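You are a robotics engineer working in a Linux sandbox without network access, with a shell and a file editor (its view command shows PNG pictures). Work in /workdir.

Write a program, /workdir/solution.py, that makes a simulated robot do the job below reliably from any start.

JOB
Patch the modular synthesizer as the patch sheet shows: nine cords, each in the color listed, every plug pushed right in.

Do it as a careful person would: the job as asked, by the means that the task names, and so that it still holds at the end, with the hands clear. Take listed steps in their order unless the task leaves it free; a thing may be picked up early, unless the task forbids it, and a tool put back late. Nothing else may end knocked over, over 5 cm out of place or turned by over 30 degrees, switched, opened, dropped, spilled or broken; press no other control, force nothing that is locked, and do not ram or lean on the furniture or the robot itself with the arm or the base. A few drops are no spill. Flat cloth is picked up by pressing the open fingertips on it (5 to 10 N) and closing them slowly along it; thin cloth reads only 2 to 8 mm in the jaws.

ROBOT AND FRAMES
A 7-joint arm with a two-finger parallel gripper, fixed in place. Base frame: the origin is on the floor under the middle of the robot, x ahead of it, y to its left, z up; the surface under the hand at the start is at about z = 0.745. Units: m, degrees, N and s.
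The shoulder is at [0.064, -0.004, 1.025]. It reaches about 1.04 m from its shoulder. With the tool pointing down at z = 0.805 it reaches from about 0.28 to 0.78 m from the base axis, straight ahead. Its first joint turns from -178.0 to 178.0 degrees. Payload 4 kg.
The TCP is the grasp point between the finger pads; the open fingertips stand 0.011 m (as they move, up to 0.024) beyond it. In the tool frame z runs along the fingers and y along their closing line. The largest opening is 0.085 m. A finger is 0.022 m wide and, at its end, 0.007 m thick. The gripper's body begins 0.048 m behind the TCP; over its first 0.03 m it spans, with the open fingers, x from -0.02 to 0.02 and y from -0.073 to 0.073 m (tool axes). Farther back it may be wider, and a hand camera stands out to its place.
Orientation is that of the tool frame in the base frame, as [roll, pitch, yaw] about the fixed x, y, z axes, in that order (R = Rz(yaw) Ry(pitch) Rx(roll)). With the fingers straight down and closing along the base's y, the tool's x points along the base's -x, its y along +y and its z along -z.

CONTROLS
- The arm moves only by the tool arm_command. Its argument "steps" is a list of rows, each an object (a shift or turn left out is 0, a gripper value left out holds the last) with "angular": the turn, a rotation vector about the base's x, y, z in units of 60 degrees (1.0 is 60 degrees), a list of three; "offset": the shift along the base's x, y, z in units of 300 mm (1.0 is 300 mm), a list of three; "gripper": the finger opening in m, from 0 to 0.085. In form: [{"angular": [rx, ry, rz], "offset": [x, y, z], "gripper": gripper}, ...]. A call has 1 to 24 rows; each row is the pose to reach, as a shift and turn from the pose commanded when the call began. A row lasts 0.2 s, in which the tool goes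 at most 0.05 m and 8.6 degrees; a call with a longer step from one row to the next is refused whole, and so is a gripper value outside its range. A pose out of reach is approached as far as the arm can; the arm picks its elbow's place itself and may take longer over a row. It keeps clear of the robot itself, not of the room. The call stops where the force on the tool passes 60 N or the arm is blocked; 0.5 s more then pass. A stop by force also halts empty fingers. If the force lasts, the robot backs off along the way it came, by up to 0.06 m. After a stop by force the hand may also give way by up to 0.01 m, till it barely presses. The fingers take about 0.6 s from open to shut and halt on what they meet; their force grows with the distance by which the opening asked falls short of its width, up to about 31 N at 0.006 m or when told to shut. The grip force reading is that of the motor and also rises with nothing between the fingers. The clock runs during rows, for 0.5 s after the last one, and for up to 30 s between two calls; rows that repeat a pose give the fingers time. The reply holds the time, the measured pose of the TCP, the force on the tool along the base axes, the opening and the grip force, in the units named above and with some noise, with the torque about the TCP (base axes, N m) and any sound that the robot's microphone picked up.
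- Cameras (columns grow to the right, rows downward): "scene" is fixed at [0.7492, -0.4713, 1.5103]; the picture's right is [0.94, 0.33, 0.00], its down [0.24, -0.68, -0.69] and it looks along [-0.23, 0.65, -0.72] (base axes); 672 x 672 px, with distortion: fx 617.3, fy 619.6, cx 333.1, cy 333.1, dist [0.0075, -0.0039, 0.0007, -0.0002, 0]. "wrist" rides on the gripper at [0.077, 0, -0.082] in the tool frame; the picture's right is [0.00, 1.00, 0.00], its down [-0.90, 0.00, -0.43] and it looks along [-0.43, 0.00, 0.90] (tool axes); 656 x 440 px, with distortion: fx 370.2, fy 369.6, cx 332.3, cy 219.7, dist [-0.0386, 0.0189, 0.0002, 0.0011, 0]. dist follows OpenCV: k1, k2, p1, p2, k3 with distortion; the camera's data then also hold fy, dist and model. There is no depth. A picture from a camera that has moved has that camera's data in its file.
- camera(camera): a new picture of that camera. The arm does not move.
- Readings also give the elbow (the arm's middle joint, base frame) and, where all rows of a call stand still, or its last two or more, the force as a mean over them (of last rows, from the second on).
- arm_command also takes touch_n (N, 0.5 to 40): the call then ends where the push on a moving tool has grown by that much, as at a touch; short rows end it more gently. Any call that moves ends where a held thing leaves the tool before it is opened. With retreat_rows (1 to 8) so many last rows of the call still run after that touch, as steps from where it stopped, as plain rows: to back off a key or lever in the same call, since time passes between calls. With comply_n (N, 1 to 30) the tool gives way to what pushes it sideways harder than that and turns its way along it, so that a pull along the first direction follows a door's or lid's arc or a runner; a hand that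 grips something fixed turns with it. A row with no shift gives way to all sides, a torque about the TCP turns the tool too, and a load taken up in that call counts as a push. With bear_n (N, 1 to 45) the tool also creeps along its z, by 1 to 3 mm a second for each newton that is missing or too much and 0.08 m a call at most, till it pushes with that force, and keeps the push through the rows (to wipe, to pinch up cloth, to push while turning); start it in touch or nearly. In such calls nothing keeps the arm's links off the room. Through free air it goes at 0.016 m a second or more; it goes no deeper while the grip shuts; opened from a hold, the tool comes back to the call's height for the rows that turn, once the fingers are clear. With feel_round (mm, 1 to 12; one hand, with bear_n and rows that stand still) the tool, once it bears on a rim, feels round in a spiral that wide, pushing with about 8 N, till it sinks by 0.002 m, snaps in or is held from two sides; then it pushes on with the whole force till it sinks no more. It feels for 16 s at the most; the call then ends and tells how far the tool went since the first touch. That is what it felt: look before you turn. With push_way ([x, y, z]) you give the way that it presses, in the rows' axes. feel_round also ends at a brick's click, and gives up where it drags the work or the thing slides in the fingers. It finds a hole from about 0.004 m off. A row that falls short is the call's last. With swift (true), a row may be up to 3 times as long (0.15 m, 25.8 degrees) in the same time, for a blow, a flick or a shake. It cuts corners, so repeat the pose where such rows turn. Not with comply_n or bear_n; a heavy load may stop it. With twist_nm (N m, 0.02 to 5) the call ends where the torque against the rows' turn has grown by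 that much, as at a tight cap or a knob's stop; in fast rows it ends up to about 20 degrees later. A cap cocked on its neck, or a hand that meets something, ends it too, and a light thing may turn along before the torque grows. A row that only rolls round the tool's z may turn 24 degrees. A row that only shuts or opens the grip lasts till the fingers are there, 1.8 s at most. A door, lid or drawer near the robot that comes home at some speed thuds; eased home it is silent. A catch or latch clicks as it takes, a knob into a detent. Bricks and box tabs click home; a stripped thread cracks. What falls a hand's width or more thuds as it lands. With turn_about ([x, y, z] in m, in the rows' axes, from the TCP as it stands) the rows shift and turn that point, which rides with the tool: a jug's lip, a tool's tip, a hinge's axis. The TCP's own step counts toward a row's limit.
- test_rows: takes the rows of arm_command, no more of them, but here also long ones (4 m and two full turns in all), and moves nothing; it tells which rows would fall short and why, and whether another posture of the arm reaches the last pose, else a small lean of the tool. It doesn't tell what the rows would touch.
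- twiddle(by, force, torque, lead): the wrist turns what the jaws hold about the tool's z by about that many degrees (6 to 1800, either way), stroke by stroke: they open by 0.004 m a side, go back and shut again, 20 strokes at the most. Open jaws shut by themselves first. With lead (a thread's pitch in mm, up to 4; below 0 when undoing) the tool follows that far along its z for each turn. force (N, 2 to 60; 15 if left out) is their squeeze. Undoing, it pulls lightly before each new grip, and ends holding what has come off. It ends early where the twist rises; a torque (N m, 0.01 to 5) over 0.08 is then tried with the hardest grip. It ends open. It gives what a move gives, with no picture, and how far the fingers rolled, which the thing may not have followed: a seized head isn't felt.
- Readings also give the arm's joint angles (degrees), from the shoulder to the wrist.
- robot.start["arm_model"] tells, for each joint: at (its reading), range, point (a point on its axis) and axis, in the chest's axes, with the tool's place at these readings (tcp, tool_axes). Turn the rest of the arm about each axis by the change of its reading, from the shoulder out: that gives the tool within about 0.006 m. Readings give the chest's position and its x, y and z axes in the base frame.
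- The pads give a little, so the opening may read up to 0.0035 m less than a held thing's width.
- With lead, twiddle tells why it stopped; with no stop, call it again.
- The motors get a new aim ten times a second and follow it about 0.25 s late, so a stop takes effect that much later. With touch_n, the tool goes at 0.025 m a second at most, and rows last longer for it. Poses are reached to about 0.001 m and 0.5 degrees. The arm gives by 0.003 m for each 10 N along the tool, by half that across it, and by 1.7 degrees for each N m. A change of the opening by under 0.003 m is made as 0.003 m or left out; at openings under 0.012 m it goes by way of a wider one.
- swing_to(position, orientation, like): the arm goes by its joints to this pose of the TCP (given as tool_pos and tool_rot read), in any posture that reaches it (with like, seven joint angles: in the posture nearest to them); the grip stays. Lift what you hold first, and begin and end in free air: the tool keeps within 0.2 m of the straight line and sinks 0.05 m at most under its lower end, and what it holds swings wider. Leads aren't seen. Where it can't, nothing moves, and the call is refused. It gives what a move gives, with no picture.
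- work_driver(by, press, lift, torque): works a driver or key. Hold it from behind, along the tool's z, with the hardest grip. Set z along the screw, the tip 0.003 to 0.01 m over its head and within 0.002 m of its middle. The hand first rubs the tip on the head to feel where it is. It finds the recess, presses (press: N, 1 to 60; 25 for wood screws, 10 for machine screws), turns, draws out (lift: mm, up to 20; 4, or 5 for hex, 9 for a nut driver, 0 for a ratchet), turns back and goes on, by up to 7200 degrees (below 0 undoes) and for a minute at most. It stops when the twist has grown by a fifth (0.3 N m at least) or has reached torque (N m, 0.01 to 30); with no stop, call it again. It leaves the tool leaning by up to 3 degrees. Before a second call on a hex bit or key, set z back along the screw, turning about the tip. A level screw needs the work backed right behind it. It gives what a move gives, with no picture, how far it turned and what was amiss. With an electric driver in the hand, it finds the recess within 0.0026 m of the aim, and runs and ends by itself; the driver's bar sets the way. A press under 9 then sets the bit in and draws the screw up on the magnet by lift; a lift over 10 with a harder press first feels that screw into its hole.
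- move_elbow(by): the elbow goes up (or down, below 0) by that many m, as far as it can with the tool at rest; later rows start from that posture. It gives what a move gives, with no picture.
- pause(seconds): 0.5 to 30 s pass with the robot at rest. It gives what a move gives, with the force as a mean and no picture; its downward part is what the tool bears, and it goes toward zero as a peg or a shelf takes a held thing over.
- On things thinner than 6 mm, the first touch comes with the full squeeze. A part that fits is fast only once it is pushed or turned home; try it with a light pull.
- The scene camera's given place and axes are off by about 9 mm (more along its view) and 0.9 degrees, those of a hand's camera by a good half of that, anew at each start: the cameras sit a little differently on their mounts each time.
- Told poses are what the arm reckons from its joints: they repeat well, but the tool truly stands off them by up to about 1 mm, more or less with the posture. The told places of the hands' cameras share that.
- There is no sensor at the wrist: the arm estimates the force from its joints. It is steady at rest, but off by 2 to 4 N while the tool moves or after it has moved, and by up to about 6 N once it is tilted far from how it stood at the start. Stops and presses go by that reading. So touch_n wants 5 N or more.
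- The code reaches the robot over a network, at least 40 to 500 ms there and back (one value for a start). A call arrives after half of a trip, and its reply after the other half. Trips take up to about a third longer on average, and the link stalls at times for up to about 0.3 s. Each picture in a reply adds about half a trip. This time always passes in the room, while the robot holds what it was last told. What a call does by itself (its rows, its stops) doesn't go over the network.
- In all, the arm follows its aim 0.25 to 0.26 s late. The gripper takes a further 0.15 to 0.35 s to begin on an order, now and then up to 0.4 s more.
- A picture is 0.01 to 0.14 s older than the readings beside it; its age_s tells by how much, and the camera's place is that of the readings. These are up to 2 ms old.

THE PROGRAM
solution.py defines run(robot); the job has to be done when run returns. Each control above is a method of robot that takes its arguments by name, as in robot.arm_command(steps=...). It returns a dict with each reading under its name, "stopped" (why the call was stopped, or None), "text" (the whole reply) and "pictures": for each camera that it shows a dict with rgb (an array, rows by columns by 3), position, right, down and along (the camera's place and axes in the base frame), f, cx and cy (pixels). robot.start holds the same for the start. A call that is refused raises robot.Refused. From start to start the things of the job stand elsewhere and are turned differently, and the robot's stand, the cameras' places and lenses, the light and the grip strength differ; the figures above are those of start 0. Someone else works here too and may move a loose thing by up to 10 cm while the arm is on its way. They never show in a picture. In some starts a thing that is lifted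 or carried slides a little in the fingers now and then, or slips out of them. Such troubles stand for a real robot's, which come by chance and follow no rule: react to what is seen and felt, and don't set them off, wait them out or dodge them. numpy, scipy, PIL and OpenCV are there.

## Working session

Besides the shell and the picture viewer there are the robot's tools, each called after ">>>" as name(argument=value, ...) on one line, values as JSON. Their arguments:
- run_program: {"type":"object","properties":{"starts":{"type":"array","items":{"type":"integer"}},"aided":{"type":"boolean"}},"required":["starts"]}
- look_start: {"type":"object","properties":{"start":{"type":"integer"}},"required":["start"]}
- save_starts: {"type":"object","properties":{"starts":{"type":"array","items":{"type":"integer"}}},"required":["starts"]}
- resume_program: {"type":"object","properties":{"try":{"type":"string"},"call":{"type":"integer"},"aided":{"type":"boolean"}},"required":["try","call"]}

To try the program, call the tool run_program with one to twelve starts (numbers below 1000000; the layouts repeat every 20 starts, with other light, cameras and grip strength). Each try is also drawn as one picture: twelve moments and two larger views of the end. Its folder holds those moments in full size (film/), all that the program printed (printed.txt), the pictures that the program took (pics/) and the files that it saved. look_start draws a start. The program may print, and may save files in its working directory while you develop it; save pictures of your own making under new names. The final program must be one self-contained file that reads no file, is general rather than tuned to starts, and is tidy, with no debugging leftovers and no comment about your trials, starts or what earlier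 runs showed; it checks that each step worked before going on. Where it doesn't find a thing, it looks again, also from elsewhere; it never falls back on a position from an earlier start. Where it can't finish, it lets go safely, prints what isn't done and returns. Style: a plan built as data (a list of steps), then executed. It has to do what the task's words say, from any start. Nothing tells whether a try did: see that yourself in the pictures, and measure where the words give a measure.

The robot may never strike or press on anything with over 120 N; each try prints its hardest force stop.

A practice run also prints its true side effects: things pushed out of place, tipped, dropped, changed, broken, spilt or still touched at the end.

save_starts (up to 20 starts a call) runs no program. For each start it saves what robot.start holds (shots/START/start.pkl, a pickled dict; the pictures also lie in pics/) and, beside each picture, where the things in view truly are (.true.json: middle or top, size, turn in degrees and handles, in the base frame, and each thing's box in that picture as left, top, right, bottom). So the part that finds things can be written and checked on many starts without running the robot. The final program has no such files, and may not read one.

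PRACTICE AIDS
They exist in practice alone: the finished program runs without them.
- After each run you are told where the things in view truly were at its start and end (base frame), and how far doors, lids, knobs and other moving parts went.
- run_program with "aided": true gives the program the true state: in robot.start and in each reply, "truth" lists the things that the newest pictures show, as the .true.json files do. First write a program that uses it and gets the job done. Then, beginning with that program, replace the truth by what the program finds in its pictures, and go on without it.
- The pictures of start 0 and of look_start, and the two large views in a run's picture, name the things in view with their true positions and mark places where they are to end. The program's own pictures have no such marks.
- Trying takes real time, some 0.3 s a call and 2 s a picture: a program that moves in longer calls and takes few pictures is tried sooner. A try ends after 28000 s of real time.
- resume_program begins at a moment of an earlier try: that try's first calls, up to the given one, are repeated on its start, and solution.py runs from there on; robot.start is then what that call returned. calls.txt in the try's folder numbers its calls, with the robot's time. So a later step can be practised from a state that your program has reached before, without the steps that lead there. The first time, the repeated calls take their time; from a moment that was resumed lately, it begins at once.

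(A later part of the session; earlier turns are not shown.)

>>> run_program(starts=[0,1,3,6,8,9,10,13,14,16,17,18])

```text
start 0: the program ran to its end; ended at 29 s after 10 calls; force stops 0; side effects: none; picture: runs/007_start0/film.png
truly, at the start (base frame, m): yellow synth cord middle [0.27, 0.367, 0.747]; yellow synth plug middle [0.295, 0.274, 0.75], turned 25.0 degrees; yellow synth plug middle [0.326, 0.29, 0.75], turned 112.0 degrees; yellow synth cord middle [0.453, 0.229, 0.748]; yellow synth plug middle [0.529, 0.167, 0.75], turned 75.0 degrees; yellow synth plug middle [0.538, 0.202, 0.75], turned -106.0 degrees; yellow synth cord middle [0.819, -0.081, 0.748]; yellow synth plug middle [0.734, -0.036, 0.75], turned 52.0 degrees; yellow synth plug middle [0.756, -0.008, 0.75], turned -132.0 degrees; blue synth cord middle [0.372, 0.238, 0.748]; blue synth plug middle [0.427, 0.162, 0.75], turned -133.0 degrees; blue synth plug middle [0.451, 0.188, 0.75], turned 45.0 degrees; blue synth cord middle [0.771, -0.142, 0.747]; blue synth plug middle [0.692, -0.088, 0.75], turned 132.0 degrees; blue synth plug middle [0.718, -0.063, 0.75], turned 120.0 degrees; blue synth cord middle [0.361, 0.526, 0.748]
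truly, at the end (base frame, m): yellow synth cord middle [0.27, 0.367, 0.747]; yellow synth plug middle [0.295, 0.274, 0.75], turned 25.0 degrees; yellow synth plug middle [0.326, 0.29, 0.75], turned 112.0 degrees; yellow synth cord middle [0.453, 0.229, 0.748]; yellow synth plug middle [0.529, 0.167, 0.75], turned 75.0 degrees; yellow synth plug middle [0.538, 0.202, 0.75], turned -106.0 degrees; yellow synth cord middle [0.819, -0.081, 0.748]; yellow synth plug middle [0.734, -0.036, 0.75], turned 52.0 degrees; yellow synth plug middle [0.756, -0.008, 0.75], turned -132.0 degrees; blue synth cord middle [0.372, 0.238, 0.748]; blue synth plug middle [0.427, 0.162, 0.75], turned -133.0 degrees; blue synth plug middle [0.451, 0.188, 0.75], turned 45.0 degrees; blue synth cord middle [0.771, -0.142, 0.747]; blue synth plug middle [0.692, -0.088, 0.75], turned 132.0 degrees; blue synth plug middle [0.718, -0.063, 0.75], turned 120.0 degrees; red synth cord middle [0.67, 0.08, 0.748]
[ 0.6679  0.2493  0.7963 -0.8498] [ 0.001  -0.0027  0.0061 -0.0006 -0.0037  0.0028] 0.99

start 1: the program ran to its end; ended at 25 s after 10 calls; force stops 0; side effects: none; picture: runs/007_start1/film.png
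truly, at the start (base frame, m): yellow synth cord middle [0.235, 0.468, 0.748]; yellow synth plug middle [0.284, 0.386, 0.75], turned 43.0 degrees; yellow synth plug middle [0.311, 0.409, 0.75], turned 42.0 degrees; yellow synth cord middle [0.496, 0.387, 0.748]; yellow synth plug middle [0.504, 0.292, 0.75], turned 16.0 degrees; yellow synth plug middle [0.539, 0.301, 0.75], turned -160.0 degrees; yellow synth cord middle [0.892, 0.015, 0.748]; yellow synth plug middle [0.846, 0.099, 0.75], turned 18.0 degrees; yellow synth plug middle [0.881, 0.11, 0.75], turned -169.0 degrees; blue synth cord middle [0.366, 0.309, 0.748]; blue synth plug middle [0.421, 0.23, 0.75], turned -135.0 degrees; blue synth plug middle [0.446, 0.256, 0.75], turned 46.0 degrees; blue synth cord middle [0.785, -0.032, 0.747]; blue synth plug middle [0.71, 0.027, 0.75], turned 62.0 degrees; blue synth plug middle [0.737, 0.051, 0.75], turned 101.0 degrees; blue synth cord middle [0.423, 0.644, 0.748]
truly, at the end (base frame, m): yellow synth cord middle [0.235, 0.468, 0.748]; yellow synth plug middle [0.311, 0.409, 0.75], turned 42.0 degrees; yellow synth cord middle [0.496, 0.387, 0.748]; yellow synth plug middle [0.504, 0.292, 0.75], turned 16.0 degrees; yellow synth plug middle [0.539, 0.301, 0.75], turned -160.0 degrees; yellow synth cord middle [0.892, 0.015, 0.748]; yellow synth plug middle [0.846, 0.099, 0.75], turned 18.0 degrees; yellow synth plug middle [0.881, 0.11, 0.75], turned -169.0 degrees; blue synth cord middle [0.785, -0.032, 0.747]; blue synth plug middle [0.71, 0.027, 0.75], turned 62.0 degrees; blue synth plug middle [0.737, 0.051, 0.75], turned 101.0 degrees; blue synth cord middle [0.423, 0.644, 0.748]; blue synth plug middle [0.462, 0.556, 0.75], turned -146.0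 degrees; blue synth plug middle [0.491, 0.577, 0.75], turned 35.0 degrees; red synth cord middle [0.697, 0.086, 0.747]; red synth plug middle [0.622, 0.127, 0.75], turned -137.0 degrees
[ 0.6737  0.3281  0.7965 -0.8452] [-0.0004 -0.001  -0.0014  0.0041 -0.0105  0.0003] 0.99

start 3: the program ran to its end; ended at 20 s after 10 calls; force stops 0; side effects: none; picture: runs/007_start3/film.png
truly, at the start (base frame, m): yellow synth cord middle [0.391, -0.208, 0.747]; yellow synth plug middle [0.297, -0.226, 0.75], turned 79.0 degrees; yellow synth plug middle [0.31, -0.26, 0.75], turned 36.0 degrees; yellow synth cord middle [0.312, -0.37, 0.748]; yellow synth plug middle [0.223, -0.405, 0.75], turned -56.0 degrees; yellow synth plug middle [0.242, -0.436, 0.75], turned -57.0 degrees; yellow synth cord middle [-0.032, -0.715, 0.747]; yellow synth plug middle [0.001, -0.625, 0.75], turned -2.0 degrees; yellow synth plug middle [0.032, -0.644, 0.75], turned 72.0 degrees; blue synth cord middle [0.257, -0.28, 0.747]; blue synth plug middle [0.184, -0.321, 0.75], turned 142.0 degrees; blue synth plug middle [0.213, -0.343, 0.75], turned -38.0 degrees; blue synth cord middle [-0.111, -0.64, 0.748]; blue synth plug middle [-0.068, -0.554, 0.75], turned 134.0 degrees; blue synth plug middle [-0.039, -0.576, 0.75], turned -37.0 degrees; blue synth cord middle [0.558, -0.32, 0.748]
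truly, at the end (base frame, m): yellow synth plug middle [0.223, -0.405, 0.75], turned -56.0 degrees; yellow synth plug middle [0.242, -0.436, 0.75], turned -57.0 degrees; yellow synth cord middle [-0.032, -0.715, 0.747]; yellow synth plug middle [0.001, -0.625, 0.75], turned -2.0 degrees; yellow synth plug middle [0.032, -0.644, 0.75], turned 72.0 degrees; blue synth cord middle [0.257, -0.28, 0.747]; blue synth plug middle [0.184, -0.321, 0.75], turned 142.0 degrees; blue synth cord middle [-0.111, -0.64, 0.748]; blue synth plug middle [-0.068, -0.554, 0.75], turned 134.0 degrees; blue synth plug middle [-0.039, -0.576, 0.75], turned -37.0 degrees; blue synth cord middle [0.558, -0.32, 0.748]; blue synth plug middle [0.533, -0.413, 0.75], turned -25.0 degrees; red synth cord middle [0.064, -0.591, 0.747]; red synth plug middle [0.125, -0.521, 0.75], turned 126.0 degrees; red synth plug middle [0.146, -0.551, 0.75], turned -55.0 degrees; red synth cord middle [0.524, -0.24, 0.748]
[ 0.2758 -0.5631  0.7951 -2.3585] [ 0.0003 -0.0038  0.0028 -0.0029 -0.0041 -0.009 ] 0.99

start 6: the program ran to its end; ended at 22 s after 10 calls; force stops 0; side effects: none; picture: runs/007_start6/film.png
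truly, at the start (base frame, m): yellow synth cord middle [0.186, 0.324, 0.748]; yellow synth plug middle [0.242, 0.246, 0.75], turned 49.0 degrees; yellow synth plug middle [0.267, 0.272, 0.75], turned 47.0 degrees; yellow synth cord middle [0.328, 0.295, 0.749]; yellow synth plug middle [0.39, 0.222, 0.75], turned -129.0 degrees; yellow synth plug middle [0.412, 0.25, 0.75], turned -103.0 degrees; yellow synth cord middle [0.873, -0.041, 0.748]; yellow synth plug middle [0.787, 0.003, 0.75], turned 53.0 degrees; yellow synth plug middle [0.809, 0.031, 0.75], turned -134.0 degrees; blue synth cord middle [0.412, 0.254, 0.748]; blue synth plug middle [0.469, 0.177, 0.75], turned -135.0 degrees; blue synth plug middle [0.494, 0.203, 0.75], turned 48.0 degrees; blue synth cord middle [0.717, -0.1, 0.748]; blue synth plug middle [0.622, -0.087, 0.75], turned 74.0 degrees; blue synth plug middle [0.633, -0.053, 0.75], turned 72.0 degrees; blue synth cord middle [0.261, 0.482, 0.748]
truly, at the end (base frame, m): yellow synth cord middle [0.186, 0.324, 0.748]; yellow synth plug middle [0.242, 0.246, 0.75], turned 49.0 degrees; yellow synth plug middle [0.267, 0.272, 0.75], turned 47.0 degrees; yellow synth cord middle [0.328, 0.295, 0.749]; yellow synth plug middle [0.39, 0.222, 0.75], turned -129.0 degrees; yellow synth plug middle [0.412, 0.25, 0.75], turned -103.0 degrees; yellow synth cord middle [0.873, -0.041, 0.748]; yellow synth plug middle [0.787, 0.003, 0.75], turned 53.0 degrees; yellow synth plug middle [0.809, 0.031, 0.75], turned -134.0 degrees; blue synth cord middle [0.412, 0.254, 0.748]; blue synth plug middle [0.469, 0.177, 0.75], turned -135.0 degrees; blue synth plug middle [0.494, 0.203, 0.75], turned 48.0 degrees; blue synth cord middle [0.717,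 -0.1, 0.748]; blue synth plug middle [0.622, -0.087, 0.75], turned 74.0 degrees; blue synth plug middle [0.633, -0.053, 0.75], turned 72.0 degrees; blue synth cord middle [0.261, 0.482, 0.748]
[ 0.6173  0.2474  0.794  -0.8104] [ 0.0002 -0.0013 -0.001  -0.0043 -0.0075 -0.0008] 0.99

start 8: the program ran to its end; ended at 23 s after 10 calls; force stops 0; side effects: none; picture: runs/007_start8/film.png
truly, at the start (base frame, m): yellow synth cord middle [0.266, 0.522, 0.748]; yellow synth plug middle [0.314, 0.439, 0.75], turned 44.0 degrees; yellow synth plug middle [0.341, 0.463, 0.75], turned 44.0 degrees; yellow synth cord middle [0.43, 0.374, 0.747]; yellow synth plug middle [0.461, 0.305, 0.75], turned 20.0 degrees; yellow synth plug middle [0.494, 0.318, 0.75], turned 20.0 degrees; yellow synth cord middle [0.811, -0.033, 0.748]; yellow synth plug middle [0.744, 0.036, 0.75], turned 34.0 degrees; yellow synth plug middle [0.774, 0.056, 0.75], turned -153.0 degrees; blue synth cord middle [0.401, 0.289, 0.748]; blue synth plug middle [0.456, 0.21, 0.75], turned -136.0 degrees; blue synth plug middle [0.481, 0.236, 0.75], turned 46.0 degrees; blue synth cord middle [0.729, -0.104, 0.748]; blue synth plug middle [0.685, -0.019, 0.75], turned 25.0 degrees; blue synth plug middle [0.72, -0.009, 0.75], turned -165.0 degrees; blue synth cord middle [0.408, 0.625, 0.748]
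truly, at the end (base frame, m): yellow synth cord middle [0.266, 0.522, 0.748]; yellow synth plug middle [0.314, 0.439, 0.75], turned 44.0 degrees; yellow synth plug middle [0.341, 0.463, 0.75], turned 44.0 degrees; yellow synth cord middle [0.43, 0.374, 0.747]; yellow synth plug middle [0.461, 0.305, 0.75], turned 20.0 degrees; yellow synth plug middle [0.494, 0.318, 0.75], turned 20.0 degrees; yellow synth cord middle [0.811, -0.033, 0.748]; yellow synth plug middle [0.744, 0.036, 0.75], turned 34.0 degrees; yellow synth plug middle [0.774, 0.056, 0.75], turned -153.0 degrees; blue synth cord middle [0.401, 0.289, 0.748]; blue synth plug middle [0.456, 0.21, 0.75], turned -136.0 degrees; blue synth plug middle [0.481, 0.236, 0.75], turned 46.0 degrees; blue synth cord middle [0.729, -0.104, 0.748]; blue synth plug middle [0.685, -0.019, 0.75], turned 25.0 degrees; blue synth plug middle [0.72, -0.009, 0.75], turned -165.0 degrees; blue synth cord middle [0.408, 0.625, 0.748]
[ 0.6738  0.2975  0.7977 -0.7912] [-0.0051  0.0039 -0.0036 -0.003  -0.0043 -0.0011] 0.97

start 9: the program ran to its end; ended at 19 s after 10 calls; force stops 0; side effects: none; picture: runs/007_start9/film.png
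truly, at the start (base frame, m): yellow synth cord middle [0.224, 0.257, 0.749]; yellow synth plug middle [0.289, 0.186, 0.75], turned 27.0 degrees; yellow synth plug middle [0.318, 0.227, 0.75], turned 60.0 degrees; yellow synth cord middle [0.347, 0.254, 0.748]; yellow synth plug middle [0.429, 0.205, 0.75], turned 77.0 degrees; yellow synth plug middle [0.442, 0.239, 0.75], turned 71.0 degrees; yellow synth cord middle [0.817, -0.169, 0.748]; yellow synth plug middle [0.764, -0.092, 0.75], turned 25.0 degrees; yellow synth plug middle [0.783, -0.08, 0.75], turned -152.0 degrees; blue synth cord middle [0.286, 0.198, 0.748]; blue synth plug middle [0.374, 0.153, 0.75], turned -106.0 degrees; blue synth plug middle [0.379, 0.189, 0.75], turned 68.0 degrees; blue synth cord middle [0.729, -0.161, 0.748]; blue synth plug middle [0.64, -0.123, 0.75], turned 80.0 degrees; blue synth plug middle [0.662, -0.095, 0.75], turned -25.0 degrees; blue synth cord middle [0.334, 0.493, 0.748]
truly, at the end (base frame, m): yellow synth cord middle [0.224, 0.257, 0.749]; yellow synth plug middle [0.289, 0.186, 0.75], turned 27.0 degrees; yellow synth plug middle [0.318, 0.227, 0.75], turned 60.0 degrees; yellow synth cord middle [0.347, 0.254, 0.748]; yellow synth plug middle [0.429, 0.205, 0.75], turned 77.0 degrees; yellow synth plug middle [0.442, 0.239, 0.75], turned 71.0 degrees; yellow synth cord middle [0.817, -0.169, 0.748]; yellow synth plug middle [0.764, -0.092, 0.75], turned 25.0 degrees; yellow synth plug middle [0.783, -0.08, 0.75], turned -152.0 degrees; blue synth cord middle [0.286, 0.198, 0.748]; blue synth plug middle [0.374, 0.153, 0.75], turned -106.0 degrees; blue synth plug middle [0.379, 0.189, 0.75], turned 68.0 degrees; blue synth cord middle [0.729,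 -0.161, 0.748]; blue synth plug middle [0.64, -0.123, 0.75], turned 80.0 degrees; blue synth plug middle [0.662, -0.095, 0.75], turned -25.0 degrees; blue synth cord middle [0.334, 0.493, 0.748]
[ 0.6616  0.1904  0.7952 -0.826 ] [-0.0038 -0.0031  0.0019  0.0115 -0.001   0.0006] 0.96

start 10: the program ran to its end; ended at 25 s after 10 calls; force stops 0; side effects: none; picture: runs/007_start10/film.png
truly, at the start (base frame, m): yellow synth cord middle [0.19, 0.509, 0.748]; yellow synth plug middle [0.217, 0.417, 0.75], turned 29.0 degrees; yellow synth plug middle [0.249, 0.433, 0.75], turned 27.0 degrees; yellow synth cord middle [0.448, 0.404, 0.748]; yellow synth plug middle [0.494, 0.32, 0.75], turned -162.0 degrees; yellow synth plug middle [0.522, 0.343, 0.75], turned 41.0 degrees; yellow synth cord middle [0.806, 0.06, 0.747]; yellow synth plug middle [0.714, 0.09, 0.75], turned 155.0 degrees; yellow synth plug middle [0.733, 0.122, 0.75], turned 140.0 degrees; blue synth cord middle [0.368, 0.459, 0.748]; blue synth plug middle [0.417, 0.375, 0.75], turned -140.0 degrees; blue synth plug middle [0.444, 0.401, 0.75], turned -93.0 degrees; blue synth cord middle [0.721, -0.012, 0.748]; blue synth plug middle [0.644, 0.046, 0.75], turned 44.0 degrees; blue synth plug middle [0.67, 0.07, 0.75], turned 43.0 degrees; blue synth cord middle [0.332, 0.704, 0.748]
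truly, at the end (base frame, m): yellow synth cord middle [0.19, 0.509, 0.748]; yellow synth plug middle [0.217, 0.417, 0.75], turned 29.0 degrees; yellow synth plug middle [0.249, 0.433, 0.75], turned 27.0 degrees; yellow synth cord middle [0.448, 0.404, 0.748]; yellow synth plug middle [0.494, 0.32, 0.75], turned -162.0 degrees; yellow synth plug middle [0.522, 0.343, 0.75], turned 41.0 degrees; yellow synth cord middle [0.806, 0.06, 0.747]; yellow synth plug middle [0.714, 0.09, 0.75], turned 155.0 degrees; yellow synth plug middle [0.733, 0.122, 0.75], turned 140.0 degrees; blue synth cord middle [0.368, 0.459, 0.748]; blue synth plug middle [0.417, 0.375, 0.75], turned -140.0 degrees; blue synth plug middle [0.444, 0.401, 0.75], turned -93.0 degrees; blue synth cord middle [0.721, -0.012, 0.748]; blue synth plug middle [0.644, 0.046, 0.75], turned 44.0 degrees; blue synth plug middle [0.67, 0.07, 0.75], turned 43.0 degrees; blue synth cord middle [0.332, 0.704, 0.748]
[ 0.6079  0.4105  0.7931 -0.7482] [ 0.0006 -0.0026  0.0175  0.003  -0.0045  0.0026] 0.97

start 13: the program ran to its end; ended at 28 s after 10 calls; force stops 0; side effects: none; picture: runs/007_start13/film.png
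truly, at the start (base frame, m): yellow synth cord middle [0.467, 0.238, 0.748]; yellow synth plug middle [0.478, 0.145, 0.75], turned -170.0 degrees; yellow synth plug middle [0.433, 0.155, 0.75], turned -139.0 degrees; yellow synth cord middle [0.554, 0.119, 0.749]; yellow synth plug middle [0.552, 0.022, 0.75], turned 0.0 degrees; yellow synth plug middle [0.585, 0.03, 0.75], turned 7.0 degrees; yellow synth cord middle [0.603, -0.514, 0.748]; yellow synth plug middle [0.638, -0.424, 0.75], turned -32.0 degrees; yellow synth plug middle [0.669, -0.443, 0.75], turned 142.0 degrees; blue synth cord middle [0.509, 0.112, 0.749]; blue synth plug middle [0.469, 0.023, 0.75], turned 164.0 degrees; blue synth plug middle [0.501, 0.017, 0.75], turned -17.0 degrees; blue synth cord middle [0.479, -0.485, 0.748]; blue synth plug middle [0.459, -0.391, 0.75], turned 3.0 degrees; blue synth plug middle [0.495, -0.39, 0.75], turned 2.0 degrees; blue synth cord middle [0.626, 0.26, 0.749]
truly, at the end (base frame, m): yellow synth cord middle [0.467, 0.238, 0.748]; yellow synth plug middle [0.478, 0.145, 0.75], turned -170.0 degrees; yellow synth plug middle [0.433, 0.155, 0.75], turned -139.0 degrees; yellow synth cord middle [0.554, 0.119, 0.749]; yellow synth plug middle [0.552, 0.022, 0.75], turned 0.0 degrees; yellow synth plug middle [0.585, 0.03, 0.75], turned 7.0 degrees; yellow synth cord middle [0.603, -0.514, 0.748]; yellow synth plug middle [0.638, -0.424, 0.75], turned -32.0 degrees; yellow synth plug middle [0.669, -0.443, 0.75], turned 142.0 degrees; blue synth cord middle [0.509, 0.112, 0.749]; blue synth plug middle [0.469, 0.023, 0.75], turned 164.0 degrees; blue synth plug middle [0.501, 0.017, 0.75], turned -17.0 degrees; blue synth cord middle [0.479,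 -0.485, 0.748]; blue synth plug middle [0.459, -0.391, 0.75], turned 3.0 degrees; blue synth plug middle [0.495, -0.39, 0.75], turned 2.0 degrees; blue synth cord middle [0.626, 0.26, 0.749]
[ 0.6925 -0.1265  0.7975 -1.5283] [-0.0081  0.0006  0.0036 -0.0037  0.0043 -0.0024] 0.98

start 14: the program ran to its end; ended at 24 s after 10 calls; force stops 0; side effects: none; picture: runs/007_start14/film.png
truly, at the start (base frame, m): yellow synth cord middle [0.102, 0.541, 0.749]; yellow synth plug middle [0.133, 0.452, 0.75], turned -13.0 degrees; yellow synth plug middle [0.166, 0.468, 0.75], turned -36.0 degrees; yellow synth cord middle [0.268, 0.42, 0.749]; yellow synth plug middle [0.321, 0.341, 0.75], turned -136.0 degrees; yellow synth plug middle [0.347, 0.365, 0.75], turned -93.0 degrees; yellow synth cord middle [0.687, 0.039, 0.748]; yellow synth plug middle [0.622, 0.111, 0.75], turned 32.0 degrees; yellow synth plug middle [0.653, 0.129, 0.75], turned -154.0 degrees; blue synth cord middle [0.34, 0.368, 0.748]; blue synth plug middle [0.387, 0.283, 0.75], turned -141.0 degrees; blue synth plug middle [0.415, 0.306, 0.75], turned 40.0 degrees; blue synth cord middle [0.65, -0.043, 0.748]; blue synth plug middle [0.565, 0.002, 0.75], turned 53.0 degrees; blue synth plug middle [0.588, 0.03, 0.75], turned 51.0 degrees; blue synth cord middle [0.212, 0.649, 0.748]
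truly, at the end (base frame, m): yellow synth cord middle [0.687, 0.039, 0.748]; yellow synth plug middle [0.622, 0.111, 0.75], turned 32.0 degrees; yellow synth plug middle [0.653, 0.129, 0.75], turned -154.0 degrees; blue synth cord middle [0.34, 0.368, 0.748]; blue synth plug middle [0.387, 0.283, 0.75], turned -141.0 degrees; blue synth plug middle [0.415, 0.306, 0.75], turned 40.0 degrees; blue synth cord middle [0.65, -0.043, 0.748]; blue synth plug middle [0.565, 0.002, 0.75], turned 53.0 degrees; blue synth plug middle [0.588, 0.03, 0.75], turned 51.0 degrees; blue synth cord middle [0.212, 0.649, 0.748]; blue synth plug middle [0.29, 0.592, 0.75], turned 43.0 degrees; red synth cord middle [0.547, 0.162, 0.748]; red synth plug middle [0.468, 0.216, 0.75], turned -136.0 degrees; red synth plug middle [0.493, 0.241, 0.75], turned 45.0 degrees; red synth cord middle [0.384, 0.16, 0.748]; red synth plug middle [0.332, 0.241, 0.75], turned -158.0 degrees
[ 0.5094  0.3848  0.7962 -0.7696] [ 0.0032 -0.0005 -0.0089 -0.0009 -0.0046  0.003 ] 0.99

start 16: the program ran to its end; ended at 32 s after 10 calls; force stops 0; side effects: none; picture: runs/007_start16/film.png
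truly, at the start (base frame, m): yellow synth cord middle [0.19, 0.455, 0.747]; yellow synth plug middle [0.242, 0.375, 0.75], turned 47.0 degrees; yellow synth plug middle [0.268, 0.4, 0.75], turned 145.0 degrees; yellow synth cord middle [0.432, 0.435, 0.748]; yellow synth plug middle [0.473, 0.349, 0.75], turned 38.0 degrees; yellow synth plug middle [0.502, 0.369, 0.75], turned 37.0 degrees; yellow synth cord middle [0.861, 0.015, 0.748]; yellow synth plug middle [0.788, 0.078, 0.75], turned 39.0 degrees; yellow synth plug middle [0.817, 0.1, 0.75], turned -148.0 degrees; blue synth cord middle [0.331, 0.361, 0.747]; blue synth plug middle [0.398, 0.295, 0.75], turned -125.0 degrees; blue synth plug middle [0.418, 0.324, 0.75], turned 54.0 degrees; blue synth cord middle [0.748, -0.044, 0.748]; blue synth plug middle [0.661, -0.003, 0.75], turned 56.0 degrees; blue synth plug middle [0.683, 0.026, 0.75], turned 54.0 degrees; blue synth cord middle [0.332, 0.628, 0.748]
truly, at the end (base frame, m): yellow synth cord middle [0.19, 0.455, 0.747]; yellow synth plug middle [0.242, 0.375, 0.75], turned 47.0 degrees; yellow synth plug middle [0.268, 0.4, 0.75], turned 145.0 degrees; yellow synth cord middle [0.432, 0.435, 0.748]; yellow synth plug middle [0.473, 0.349, 0.75], turned 38.0 degrees; yellow synth plug middle [0.502, 0.369, 0.75], turned 37.0 degrees; yellow synth cord middle [0.861, 0.015, 0.748]; yellow synth plug middle [0.788, 0.078, 0.75], turned 39.0 degrees; yellow synth plug middle [0.817, 0.1, 0.75], turned -148.0 degrees; blue synth cord middle [0.331, 0.361, 0.747]; blue synth plug middle [0.418, 0.324, 0.75], turned 54.0 degrees; blue synth cord middle [0.748, -0.044, 0.748]; blue synth plug middle [0.661, -0.003, 0.75], turned 56.0 degrees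; blue synth plug middle [0.683, 0.026, 0.75], turned 54.0 degrees; blue synth cord middle [0.332, 0.628, 0.748]; blue synth plug middle [0.368, 0.539, 0.75], turned -148.0 degrees
[ 0.6475  0.3666  0.7985 -0.8118] [-0.0011  0.0045 -0.0152 -0.0116 -0.005  -0.0013] 0.95

start 17: the program ran to its end; ended at 28 s after 10 calls; force stops 0; side effects: none; picture: runs/007_start17/film.png
truly, at the start (base frame, m): yellow synth cord middle [0.207, 0.629, 0.748]; yellow synth plug middle [0.256, 0.547, 0.75], turned 45.0 degrees; yellow synth plug middle [0.283, 0.57, 0.75], turned 44.0 degrees; yellow synth cord middle [0.443, 0.435, 0.748]; yellow synth plug middle [0.453, 0.34, 0.75], turned 19.0 degrees; yellow synth plug middle [0.488, 0.35, 0.75], turned 17.0 degrees; yellow synth cord middle [0.778, 0.084, 0.748]; yellow synth plug middle [0.683, 0.098, 0.75], turned 71.0 degrees; yellow synth plug middle [0.695, 0.132, 0.75], turned -30.0 degrees; blue synth cord middle [0.365, 0.354, 0.748]; blue synth plug middle [0.394, 0.262, 0.75], turned -153.0 degrees; blue synth plug middle [0.426, 0.279, 0.75], turned 28.0 degrees; blue synth cord middle [0.691, -0.046, 0.748]; blue synth plug middle [0.62, 0.017, 0.75], turned 40.0 degrees; blue synth plug middle [0.648, 0.039, 0.75], turned 38.0 degrees; blue synth cord middle [0.309, 0.651, 0.748]
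truly, at the end (base frame, m): yellow synth cord middle [0.207, 0.629, 0.748]; yellow synth plug middle [0.256, 0.547, 0.75], turned 45.0 degrees; yellow synth cord middle [0.443, 0.435, 0.748]; yellow synth plug middle [0.488, 0.35, 0.75], turned 17.0 degrees; yellow synth cord middle [0.778, 0.084, 0.748]; yellow synth plug middle [0.683, 0.098, 0.75], turned 71.0 degrees; yellow synth plug middle [0.695, 0.132, 0.75], turned -30.0 degrees; blue synth plug middle [0.394, 0.262, 0.75], turned -153.0 degrees; blue synth plug middle [0.426, 0.279, 0.75], turned 28.0 degrees; blue synth cord middle [0.691, -0.046, 0.748]; blue synth plug middle [0.62, 0.017, 0.75], turned 40.0 degrees; blue synth plug middle [0.648, 0.039, 0.75], turned 38.0 degrees; blue synth cord middle [0.309, 0.651, 0.748]; blue synth plug middle [0.396, 0.61, 0.75], turned -106.0 degrees; blue synth plug middle [0.405, 0.645, 0.75], turned 76.0 degrees; red synth cord middle [0.663, 0.155, 0.748]
[ 0.6311  0.3759  0.7944 -0.8344] [-0.0021 -0.0049 -0.0033  0.0019 -0.0112  0.0072] 0.99

start 18: the program ran to its end; ended at 31 s after 10 calls; force stops 0; side effects: none; picture: runs/007_start18/film.png
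truly, at the start (base frame, m): yellow synth cord middle [0.173, 0.454, 0.747]; yellow synth plug middle [0.234, 0.38, 0.75], turned 127.0 degrees; yellow synth plug middle [0.258, 0.408, 0.75], turned 150.0 degrees; yellow synth cord middle [0.351, 0.356, 0.748]; yellow synth plug middle [0.414, 0.283, 0.75], turned 56.0 degrees; yellow synth plug middle [0.435, 0.312, 0.75], turned 55.0 degrees; yellow synth cord middle [0.712, -0.044, 0.748]; yellow synth plug middle [0.67, 0.043, 0.75], turned 16.0 degrees; yellow synth plug middle [0.704, 0.052, 0.75], turned -171.0 degrees; blue synth cord middle [0.275, 0.358, 0.748]; blue synth plug middle [0.312, 0.304, 0.75], turned 24.0 degrees; blue synth plug middle [0.345, 0.319, 0.75], turned -34.0 degrees; blue synth cord middle [0.603, -0.071, 0.747]; blue synth plug middle [0.556, 0.013, 0.75], turned 18.0 degrees; blue synth plug middle [0.59, 0.024, 0.75], turned 19.0 degrees; blue synth cord middle [0.258, 0.549, 0.748]
truly, at the end (base frame, m): yellow synth cord middle [0.173, 0.454, 0.747]; yellow synth plug middle [0.234, 0.38, 0.75], turned 127.0 degrees; yellow synth plug middle [0.258, 0.408, 0.75], turned 150.0 degrees; yellow synth cord middle [0.351, 0.356, 0.748]; yellow synth plug middle [0.414, 0.283, 0.75], turned 56.0 degrees; yellow synth plug middle [0.435, 0.312, 0.75], turned 55.0 degrees; yellow synth cord middle [0.712, -0.044, 0.748]; yellow synth plug middle [0.67, 0.043, 0.75], turned 16.0 degrees; yellow synth plug middle [0.704, 0.052, 0.75], turned -171.0 degrees; blue synth cord middle [0.275, 0.358, 0.748]; blue synth plug middle [0.312, 0.304, 0.75], turned 24.0 degrees; blue synth plug middle [0.345, 0.319, 0.75], turned -34.0 degrees; blue synth cord middle [0.603, -0.071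, 0.747]; blue synth plug middle [0.556, 0.013, 0.75], turned 18.0 degrees; blue synth plug middle [0.59, 0.024, 0.75], turned 19.0 degrees; blue synth cord middle [0.258, 0.549, 0.748]
[ 0.6005  0.3395  0.7968 -0.7259] [-0.0011 -0.0031  0.005   0.0019  0.0047  0.0051] 0.99
```

```bash
cd /workdir && ls -la . src dev runs | head -100 && cat src/a_head.py
```

```text
.:
total 76
drwxr-xr-x  9 agent agent  4096 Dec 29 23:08 .
drwxr-xr-x 22 root  root   4096 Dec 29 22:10 ..
drwxr-xr-x  2 agent agent  4096 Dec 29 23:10 dev
drwxr-xr-x  2 agent agent  4096 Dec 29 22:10 pics
drwxr-xr-x 22 agent agent  4096 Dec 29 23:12 runs
drwxr-xr-x 22 agent agent  4096 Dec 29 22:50 shots
-rw-r--r--  1 agent agent 36992 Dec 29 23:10 solution.py
drwxr-xr-x  2 agent agent  4096 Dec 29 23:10 src
drwxr-xr-x  3 agent agent  4096 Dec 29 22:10 start0
drwxr-xr-x  2 agent agent  4096 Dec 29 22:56 v

dev:
total 68
drwxr-xr-x 2 agent agent 4096 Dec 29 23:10 .
drwxr-xr-x 9 agent agent 4096 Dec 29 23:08 ..
-rw-r--r-- 1 agent agent  929 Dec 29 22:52 e1.py
-rw-r--r-- 1 agent agent 1198 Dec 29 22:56 e2.py
-rw-r--r-- 1 agent agent  529 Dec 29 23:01 e3.py
-rw-r--r-- 1 agent agent  574 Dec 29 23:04 e4.py
-rw-r--r-- 1 agent agent 1129 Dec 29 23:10 e5.py
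-rw-r--r-- 1 agent agent 3842 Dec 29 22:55 fit1.py
-rw-r--r-- 1 agent agent 1424 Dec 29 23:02 hand0.py
-rw-r--r-- 1 agent agent 1878 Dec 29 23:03 hand1.py
-rw-r--r-- 1 agent agent 1250 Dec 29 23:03 ikid.py
-rw-r--r-- 1 agent agent 2681 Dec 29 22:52 lib0.py
-rw-r--r-- 1 agent agent 5166 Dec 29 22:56 lib1.py
-rw-r--r-- 1 agent agent  993 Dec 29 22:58 mont.py
-rw-r--r-- 1 agent agent 2524 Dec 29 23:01 panel0.py
-rw-r--r-- 1 agent agent  620 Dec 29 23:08 t_panel.py

runs:
total 88
drwxr-xr-x 22 agent agent 4096 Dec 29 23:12 .
drwxr-xr-x  9 agent agent 4096 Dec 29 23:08 ..
drwxr-xr-x  3 agent agent 4096 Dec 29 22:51 002_start2
drwxr-xr-x  4 agent agent 4096 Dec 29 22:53 003_start2
drwxr-xr-x  4 agent agent 4096 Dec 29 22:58 004_start2
drwxr-xr-x  4 agent agent 4096 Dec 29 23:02 005_start14
drwxr-xr-x  4 agent agent 4096 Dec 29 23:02 005_start2
drwxr-xr-x  4 agent agent 4096 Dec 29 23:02 005_start6
drwxr-xr-x  4 agent agent 4096 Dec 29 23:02 005_start8
drwxr-xr-x  4 agent agent 4096 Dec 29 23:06 006_start2
drwxr-xr-x  5 agent agent 4096 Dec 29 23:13 007_start0
drwxr-xr-x  5 agent agent 4096 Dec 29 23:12 007_start1
drwxr-xr-x  5 agent agent 4096 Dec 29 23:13 007_start10
drwxr-xr-x  5 agent agent 4096 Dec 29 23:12 007_start13
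drwxr-xr-x  5 agent agent 4096 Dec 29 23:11 007_start14
drwxr-xr-x  5 agent agent 4096 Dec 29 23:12 007_start16
drwxr-xr-x  5 agent agent 4096 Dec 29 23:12 007_start17
drwxr-xr-x  5 agent agent 4096 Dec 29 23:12 007_start18
drwxr-xr-x  5 agent agent 4096 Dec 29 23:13 007_start3
drwxr-xr-x  5 agent agent 4096 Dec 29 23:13 007_start6
drwxr-xr-x  5 agent agent 4096 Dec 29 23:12 007_start8
drwxr-xr-x  5 agent agent 4096 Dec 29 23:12 007_start9

src:
total 48
drwxr-xr-x 2 agent agent  4096 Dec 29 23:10 .
drwxr-xr-x 9 agent agent  4096 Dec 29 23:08 ..
-rw-r--r-- 1 agent agent  5191 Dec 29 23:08 a_head.py
-rw-r--r-- 1 agent agent 10602 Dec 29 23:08 b_view.py
-rw-r--r-- 1 agent agent  8120 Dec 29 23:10 c_plugs.py
-rw-r--r-- 1 agent agent 11950 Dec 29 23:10 d_arm.py
"""Patch the modular synthesizer as its patch sheet shows.

A plug is taken from the table with the hand leaning over its cord, turned upright and pushed into its jack.
Places on the synthesizer are given in the panel frame: x along the panel to the right, y to its back, z up,
with the origin on the panel in the middle of the upper row of jacks. Poses are 4 x 4 matrices.
"""
import itertools
from dataclasses import dataclass
import os, pickle, time  #DBG

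import cv2
import numpy as np
from scipy.optimize import least_squares
from scipy.spatial.transform import Rotation

cv2.setNumThreads(1)

# ---------------------------------------------------------------- the job

PATCH_SHEET = [
    ("yellow", "CLOCK: BEAT", "STEPS: CLOCK"),
    ("yellow", "CLOCK: BAR", "WOBBLE: RESET"),
    ("yellow", "STEPS: GATE", "SHAPE: GATE"),
    ("blue", "STEPS: PITCH", "TONE: PITCH"),
    ("blue", "WOBBLE: SINE", "FILTER: SWEEP"),
    ("blue", "SHAPE: OUT", "LEVEL: GAIN"),
    ("red", "TONE: RAMP", "FILTER: IN"),
    ("red", "FILTER: OUT", "LEVEL: IN"),
    ("red", "LEVEL: OUT", "MAIN: IN"),
]
COLOURS = ("yellow", "blue", "red")

# Module, its upper jacks from left to right, its lower jack. Light and dark modules alternate.
MODULES = [
    ("CLOCK", ["BEAT"], "BAR"),
    ("STEPS", ["CLOCK", "GATE"], "PITCH"),
    ("WOBBLE", ["RESET", "SINE"], "SQUARE"),
    ("TONE", ["PITCH", "RAMP"], "PULSE"),
    ("SHAPE", ["GATE"], "OUT"),
    ("FILTER", ["IN", "SWEEP"], "OUT"),
    ("LEVEL", ["IN", "GAIN"], "OUT"),
    ("MAIN", ["IN"], "PHONES"),
]
MODULE_WIDTH = 0.054
MODULE_X = (np.arange(len(MODULES)) - 3.5) * MODULE_WIDTH
PANEL_FRONT, PANEL_BACK = -0.0623, 0.0663
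LOWER_ROW, KNOB_ROW = -0.0381, 0.0275
RING_RADIUS, NUT_HEIGHT = 0.0065, 0.0015
CASE_HEIGHT = 0.0504
CASE_LOW, CASE_HIGH = np.array([-0.236, -0.070, -0.06]), np.array([0.236, 0.074, 0.0])
TABLE_Z = 0.745


def list_jacks():
    jacks = {}
    for x, (module, upper, lower) in zip(MODULE_X, MODULES):
        for k, name in enumerate(upper):
            shift = (k - (len(upper) - 1) / 2) * MODULE_WIDTH / 2
            jacks[f"{module}: {name}"] = np.array([x + shift, 0.0, NUT_HEIGHT])
        jacks[f"{module}: {lower}"] = np.array([x, LOWER_ROW, NUT_HEIGHT])
    return jacks


JACKS = list_jacks()

# A plug: the pin stands out of the barrel's front face, the strain relief follows behind the barrel.
PIN, BARREL, RELIEF = 0.012, 0.025, 0.010
BARREL_RADIUS, CORD_RADIUS, CORD_LENGTH = 0.0045, 0.002, 0.28

# The hand, in the tool frame, with the fingers nearly shut.
FINGER_END, FINGER_HALF_WIDTH = 0.024, 0.011
PINCH = np.array([0.0, 0.0, 0.02])

X, Y, UP = np.eye(3)


class Trouble(Exception):
    """A step did not work."""


def log(*a):  #DBG
    with open("log.txt", "a") as f:  #DBG
        print(*[np.round(x, 4) if isinstance(x, (np.ndarray, float)) else x for x in a], file=f)  #DBG


# ---------------------------------------------------------------- geometry

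def unit(v):
    v = np.asarray(v, float)
    return v / np.maximum(np.linalg.norm(v, axis=-1, keepdims=True), 1e-12)


def norm(v):
    return np.linalg.norm(v, axis=-1)


def rotation(vector):
    return Rotation.from_rotvec(vector).as_matrix()


def rotation_vector(matrix):
    return Rotation.from_matrix(matrix).as_rotvec()


def about(axis, degrees):
    return rotation(unit(axis) * np.radians(degrees))


def angle_between(a, b):
    return np.degrees(np.arccos(np.clip(np.sum(unit(a) * unit(b), -1), -1, 1)))


def level(v):
    return unit(v * np.array([1.0, 1.0, 0.0]))


def axes(z, x):
    """The rotation with this z axis whose x axis is nearest to the given one."""
    z = unit(z)
    x = unit(x - (x @ z) * z)
    return np.column_stack([x, np.cross(z, x), z])


def pose(place, turn=np.eye(3), point=np.zeros(3)):
    """The pose with this rotation that puts its own `point` at `place`."""
    matrix = np.eye(4)
    matrix[:3, :3] = turn
    matrix[:3, 3] = place - turn @ point
    return matrix


def apply(frame, points):
    return points @ frame[:3, :3].T + frame[:3, 3]


def inverse(frame):
    return pose(np.zeros(3), frame[:3, :3].T, frame[:3, 3])


def shifted(frame, by):
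    return pose(frame[:3, 3] + by, frame[:3, :3])


def small_pose(six):
    return pose(six[:3], rotation(six[3:]))


def between(a, b, fractions):
    """Poses on the way from a to b, along which the pinch point goes straight."""
    f = np.asarray(fractions, float)[:, None]
    turns = rotation(f * rotation_vector(b[:3, :3] @ a[:3, :3].T)) @ a[:3, :3]
    way = np.tile(np.eye(4), (len(f), 1, 1))
    way[:, :3, :3] = turns
    way[:, :3, 3] = (1 - f) * apply(a, PINCH) + f * apply(b, PINCH) - turns @ PINCH
    return way


def path_through(poses, step=0.04, turn=7.5):
    """Rows through the given poses, after the first, at most `step` m and `turn` degrees apart."""
    rows = []
    for a, b in zip(poses, poses[1:]):
        angle = norm(rotation_vector(b[:3, :3] @ a[:3, :3].T))
        length = norm(apply(b, PINCH) - apply(a, PINCH)) + angle * norm(PINCH)
        count = max(1, int(np.ceil(max(length / step, np.degrees(angle) / turn))))
        rows.extend(between(a, b, np.arange(1, count + 1) / count))
    return np.array(rows)
```

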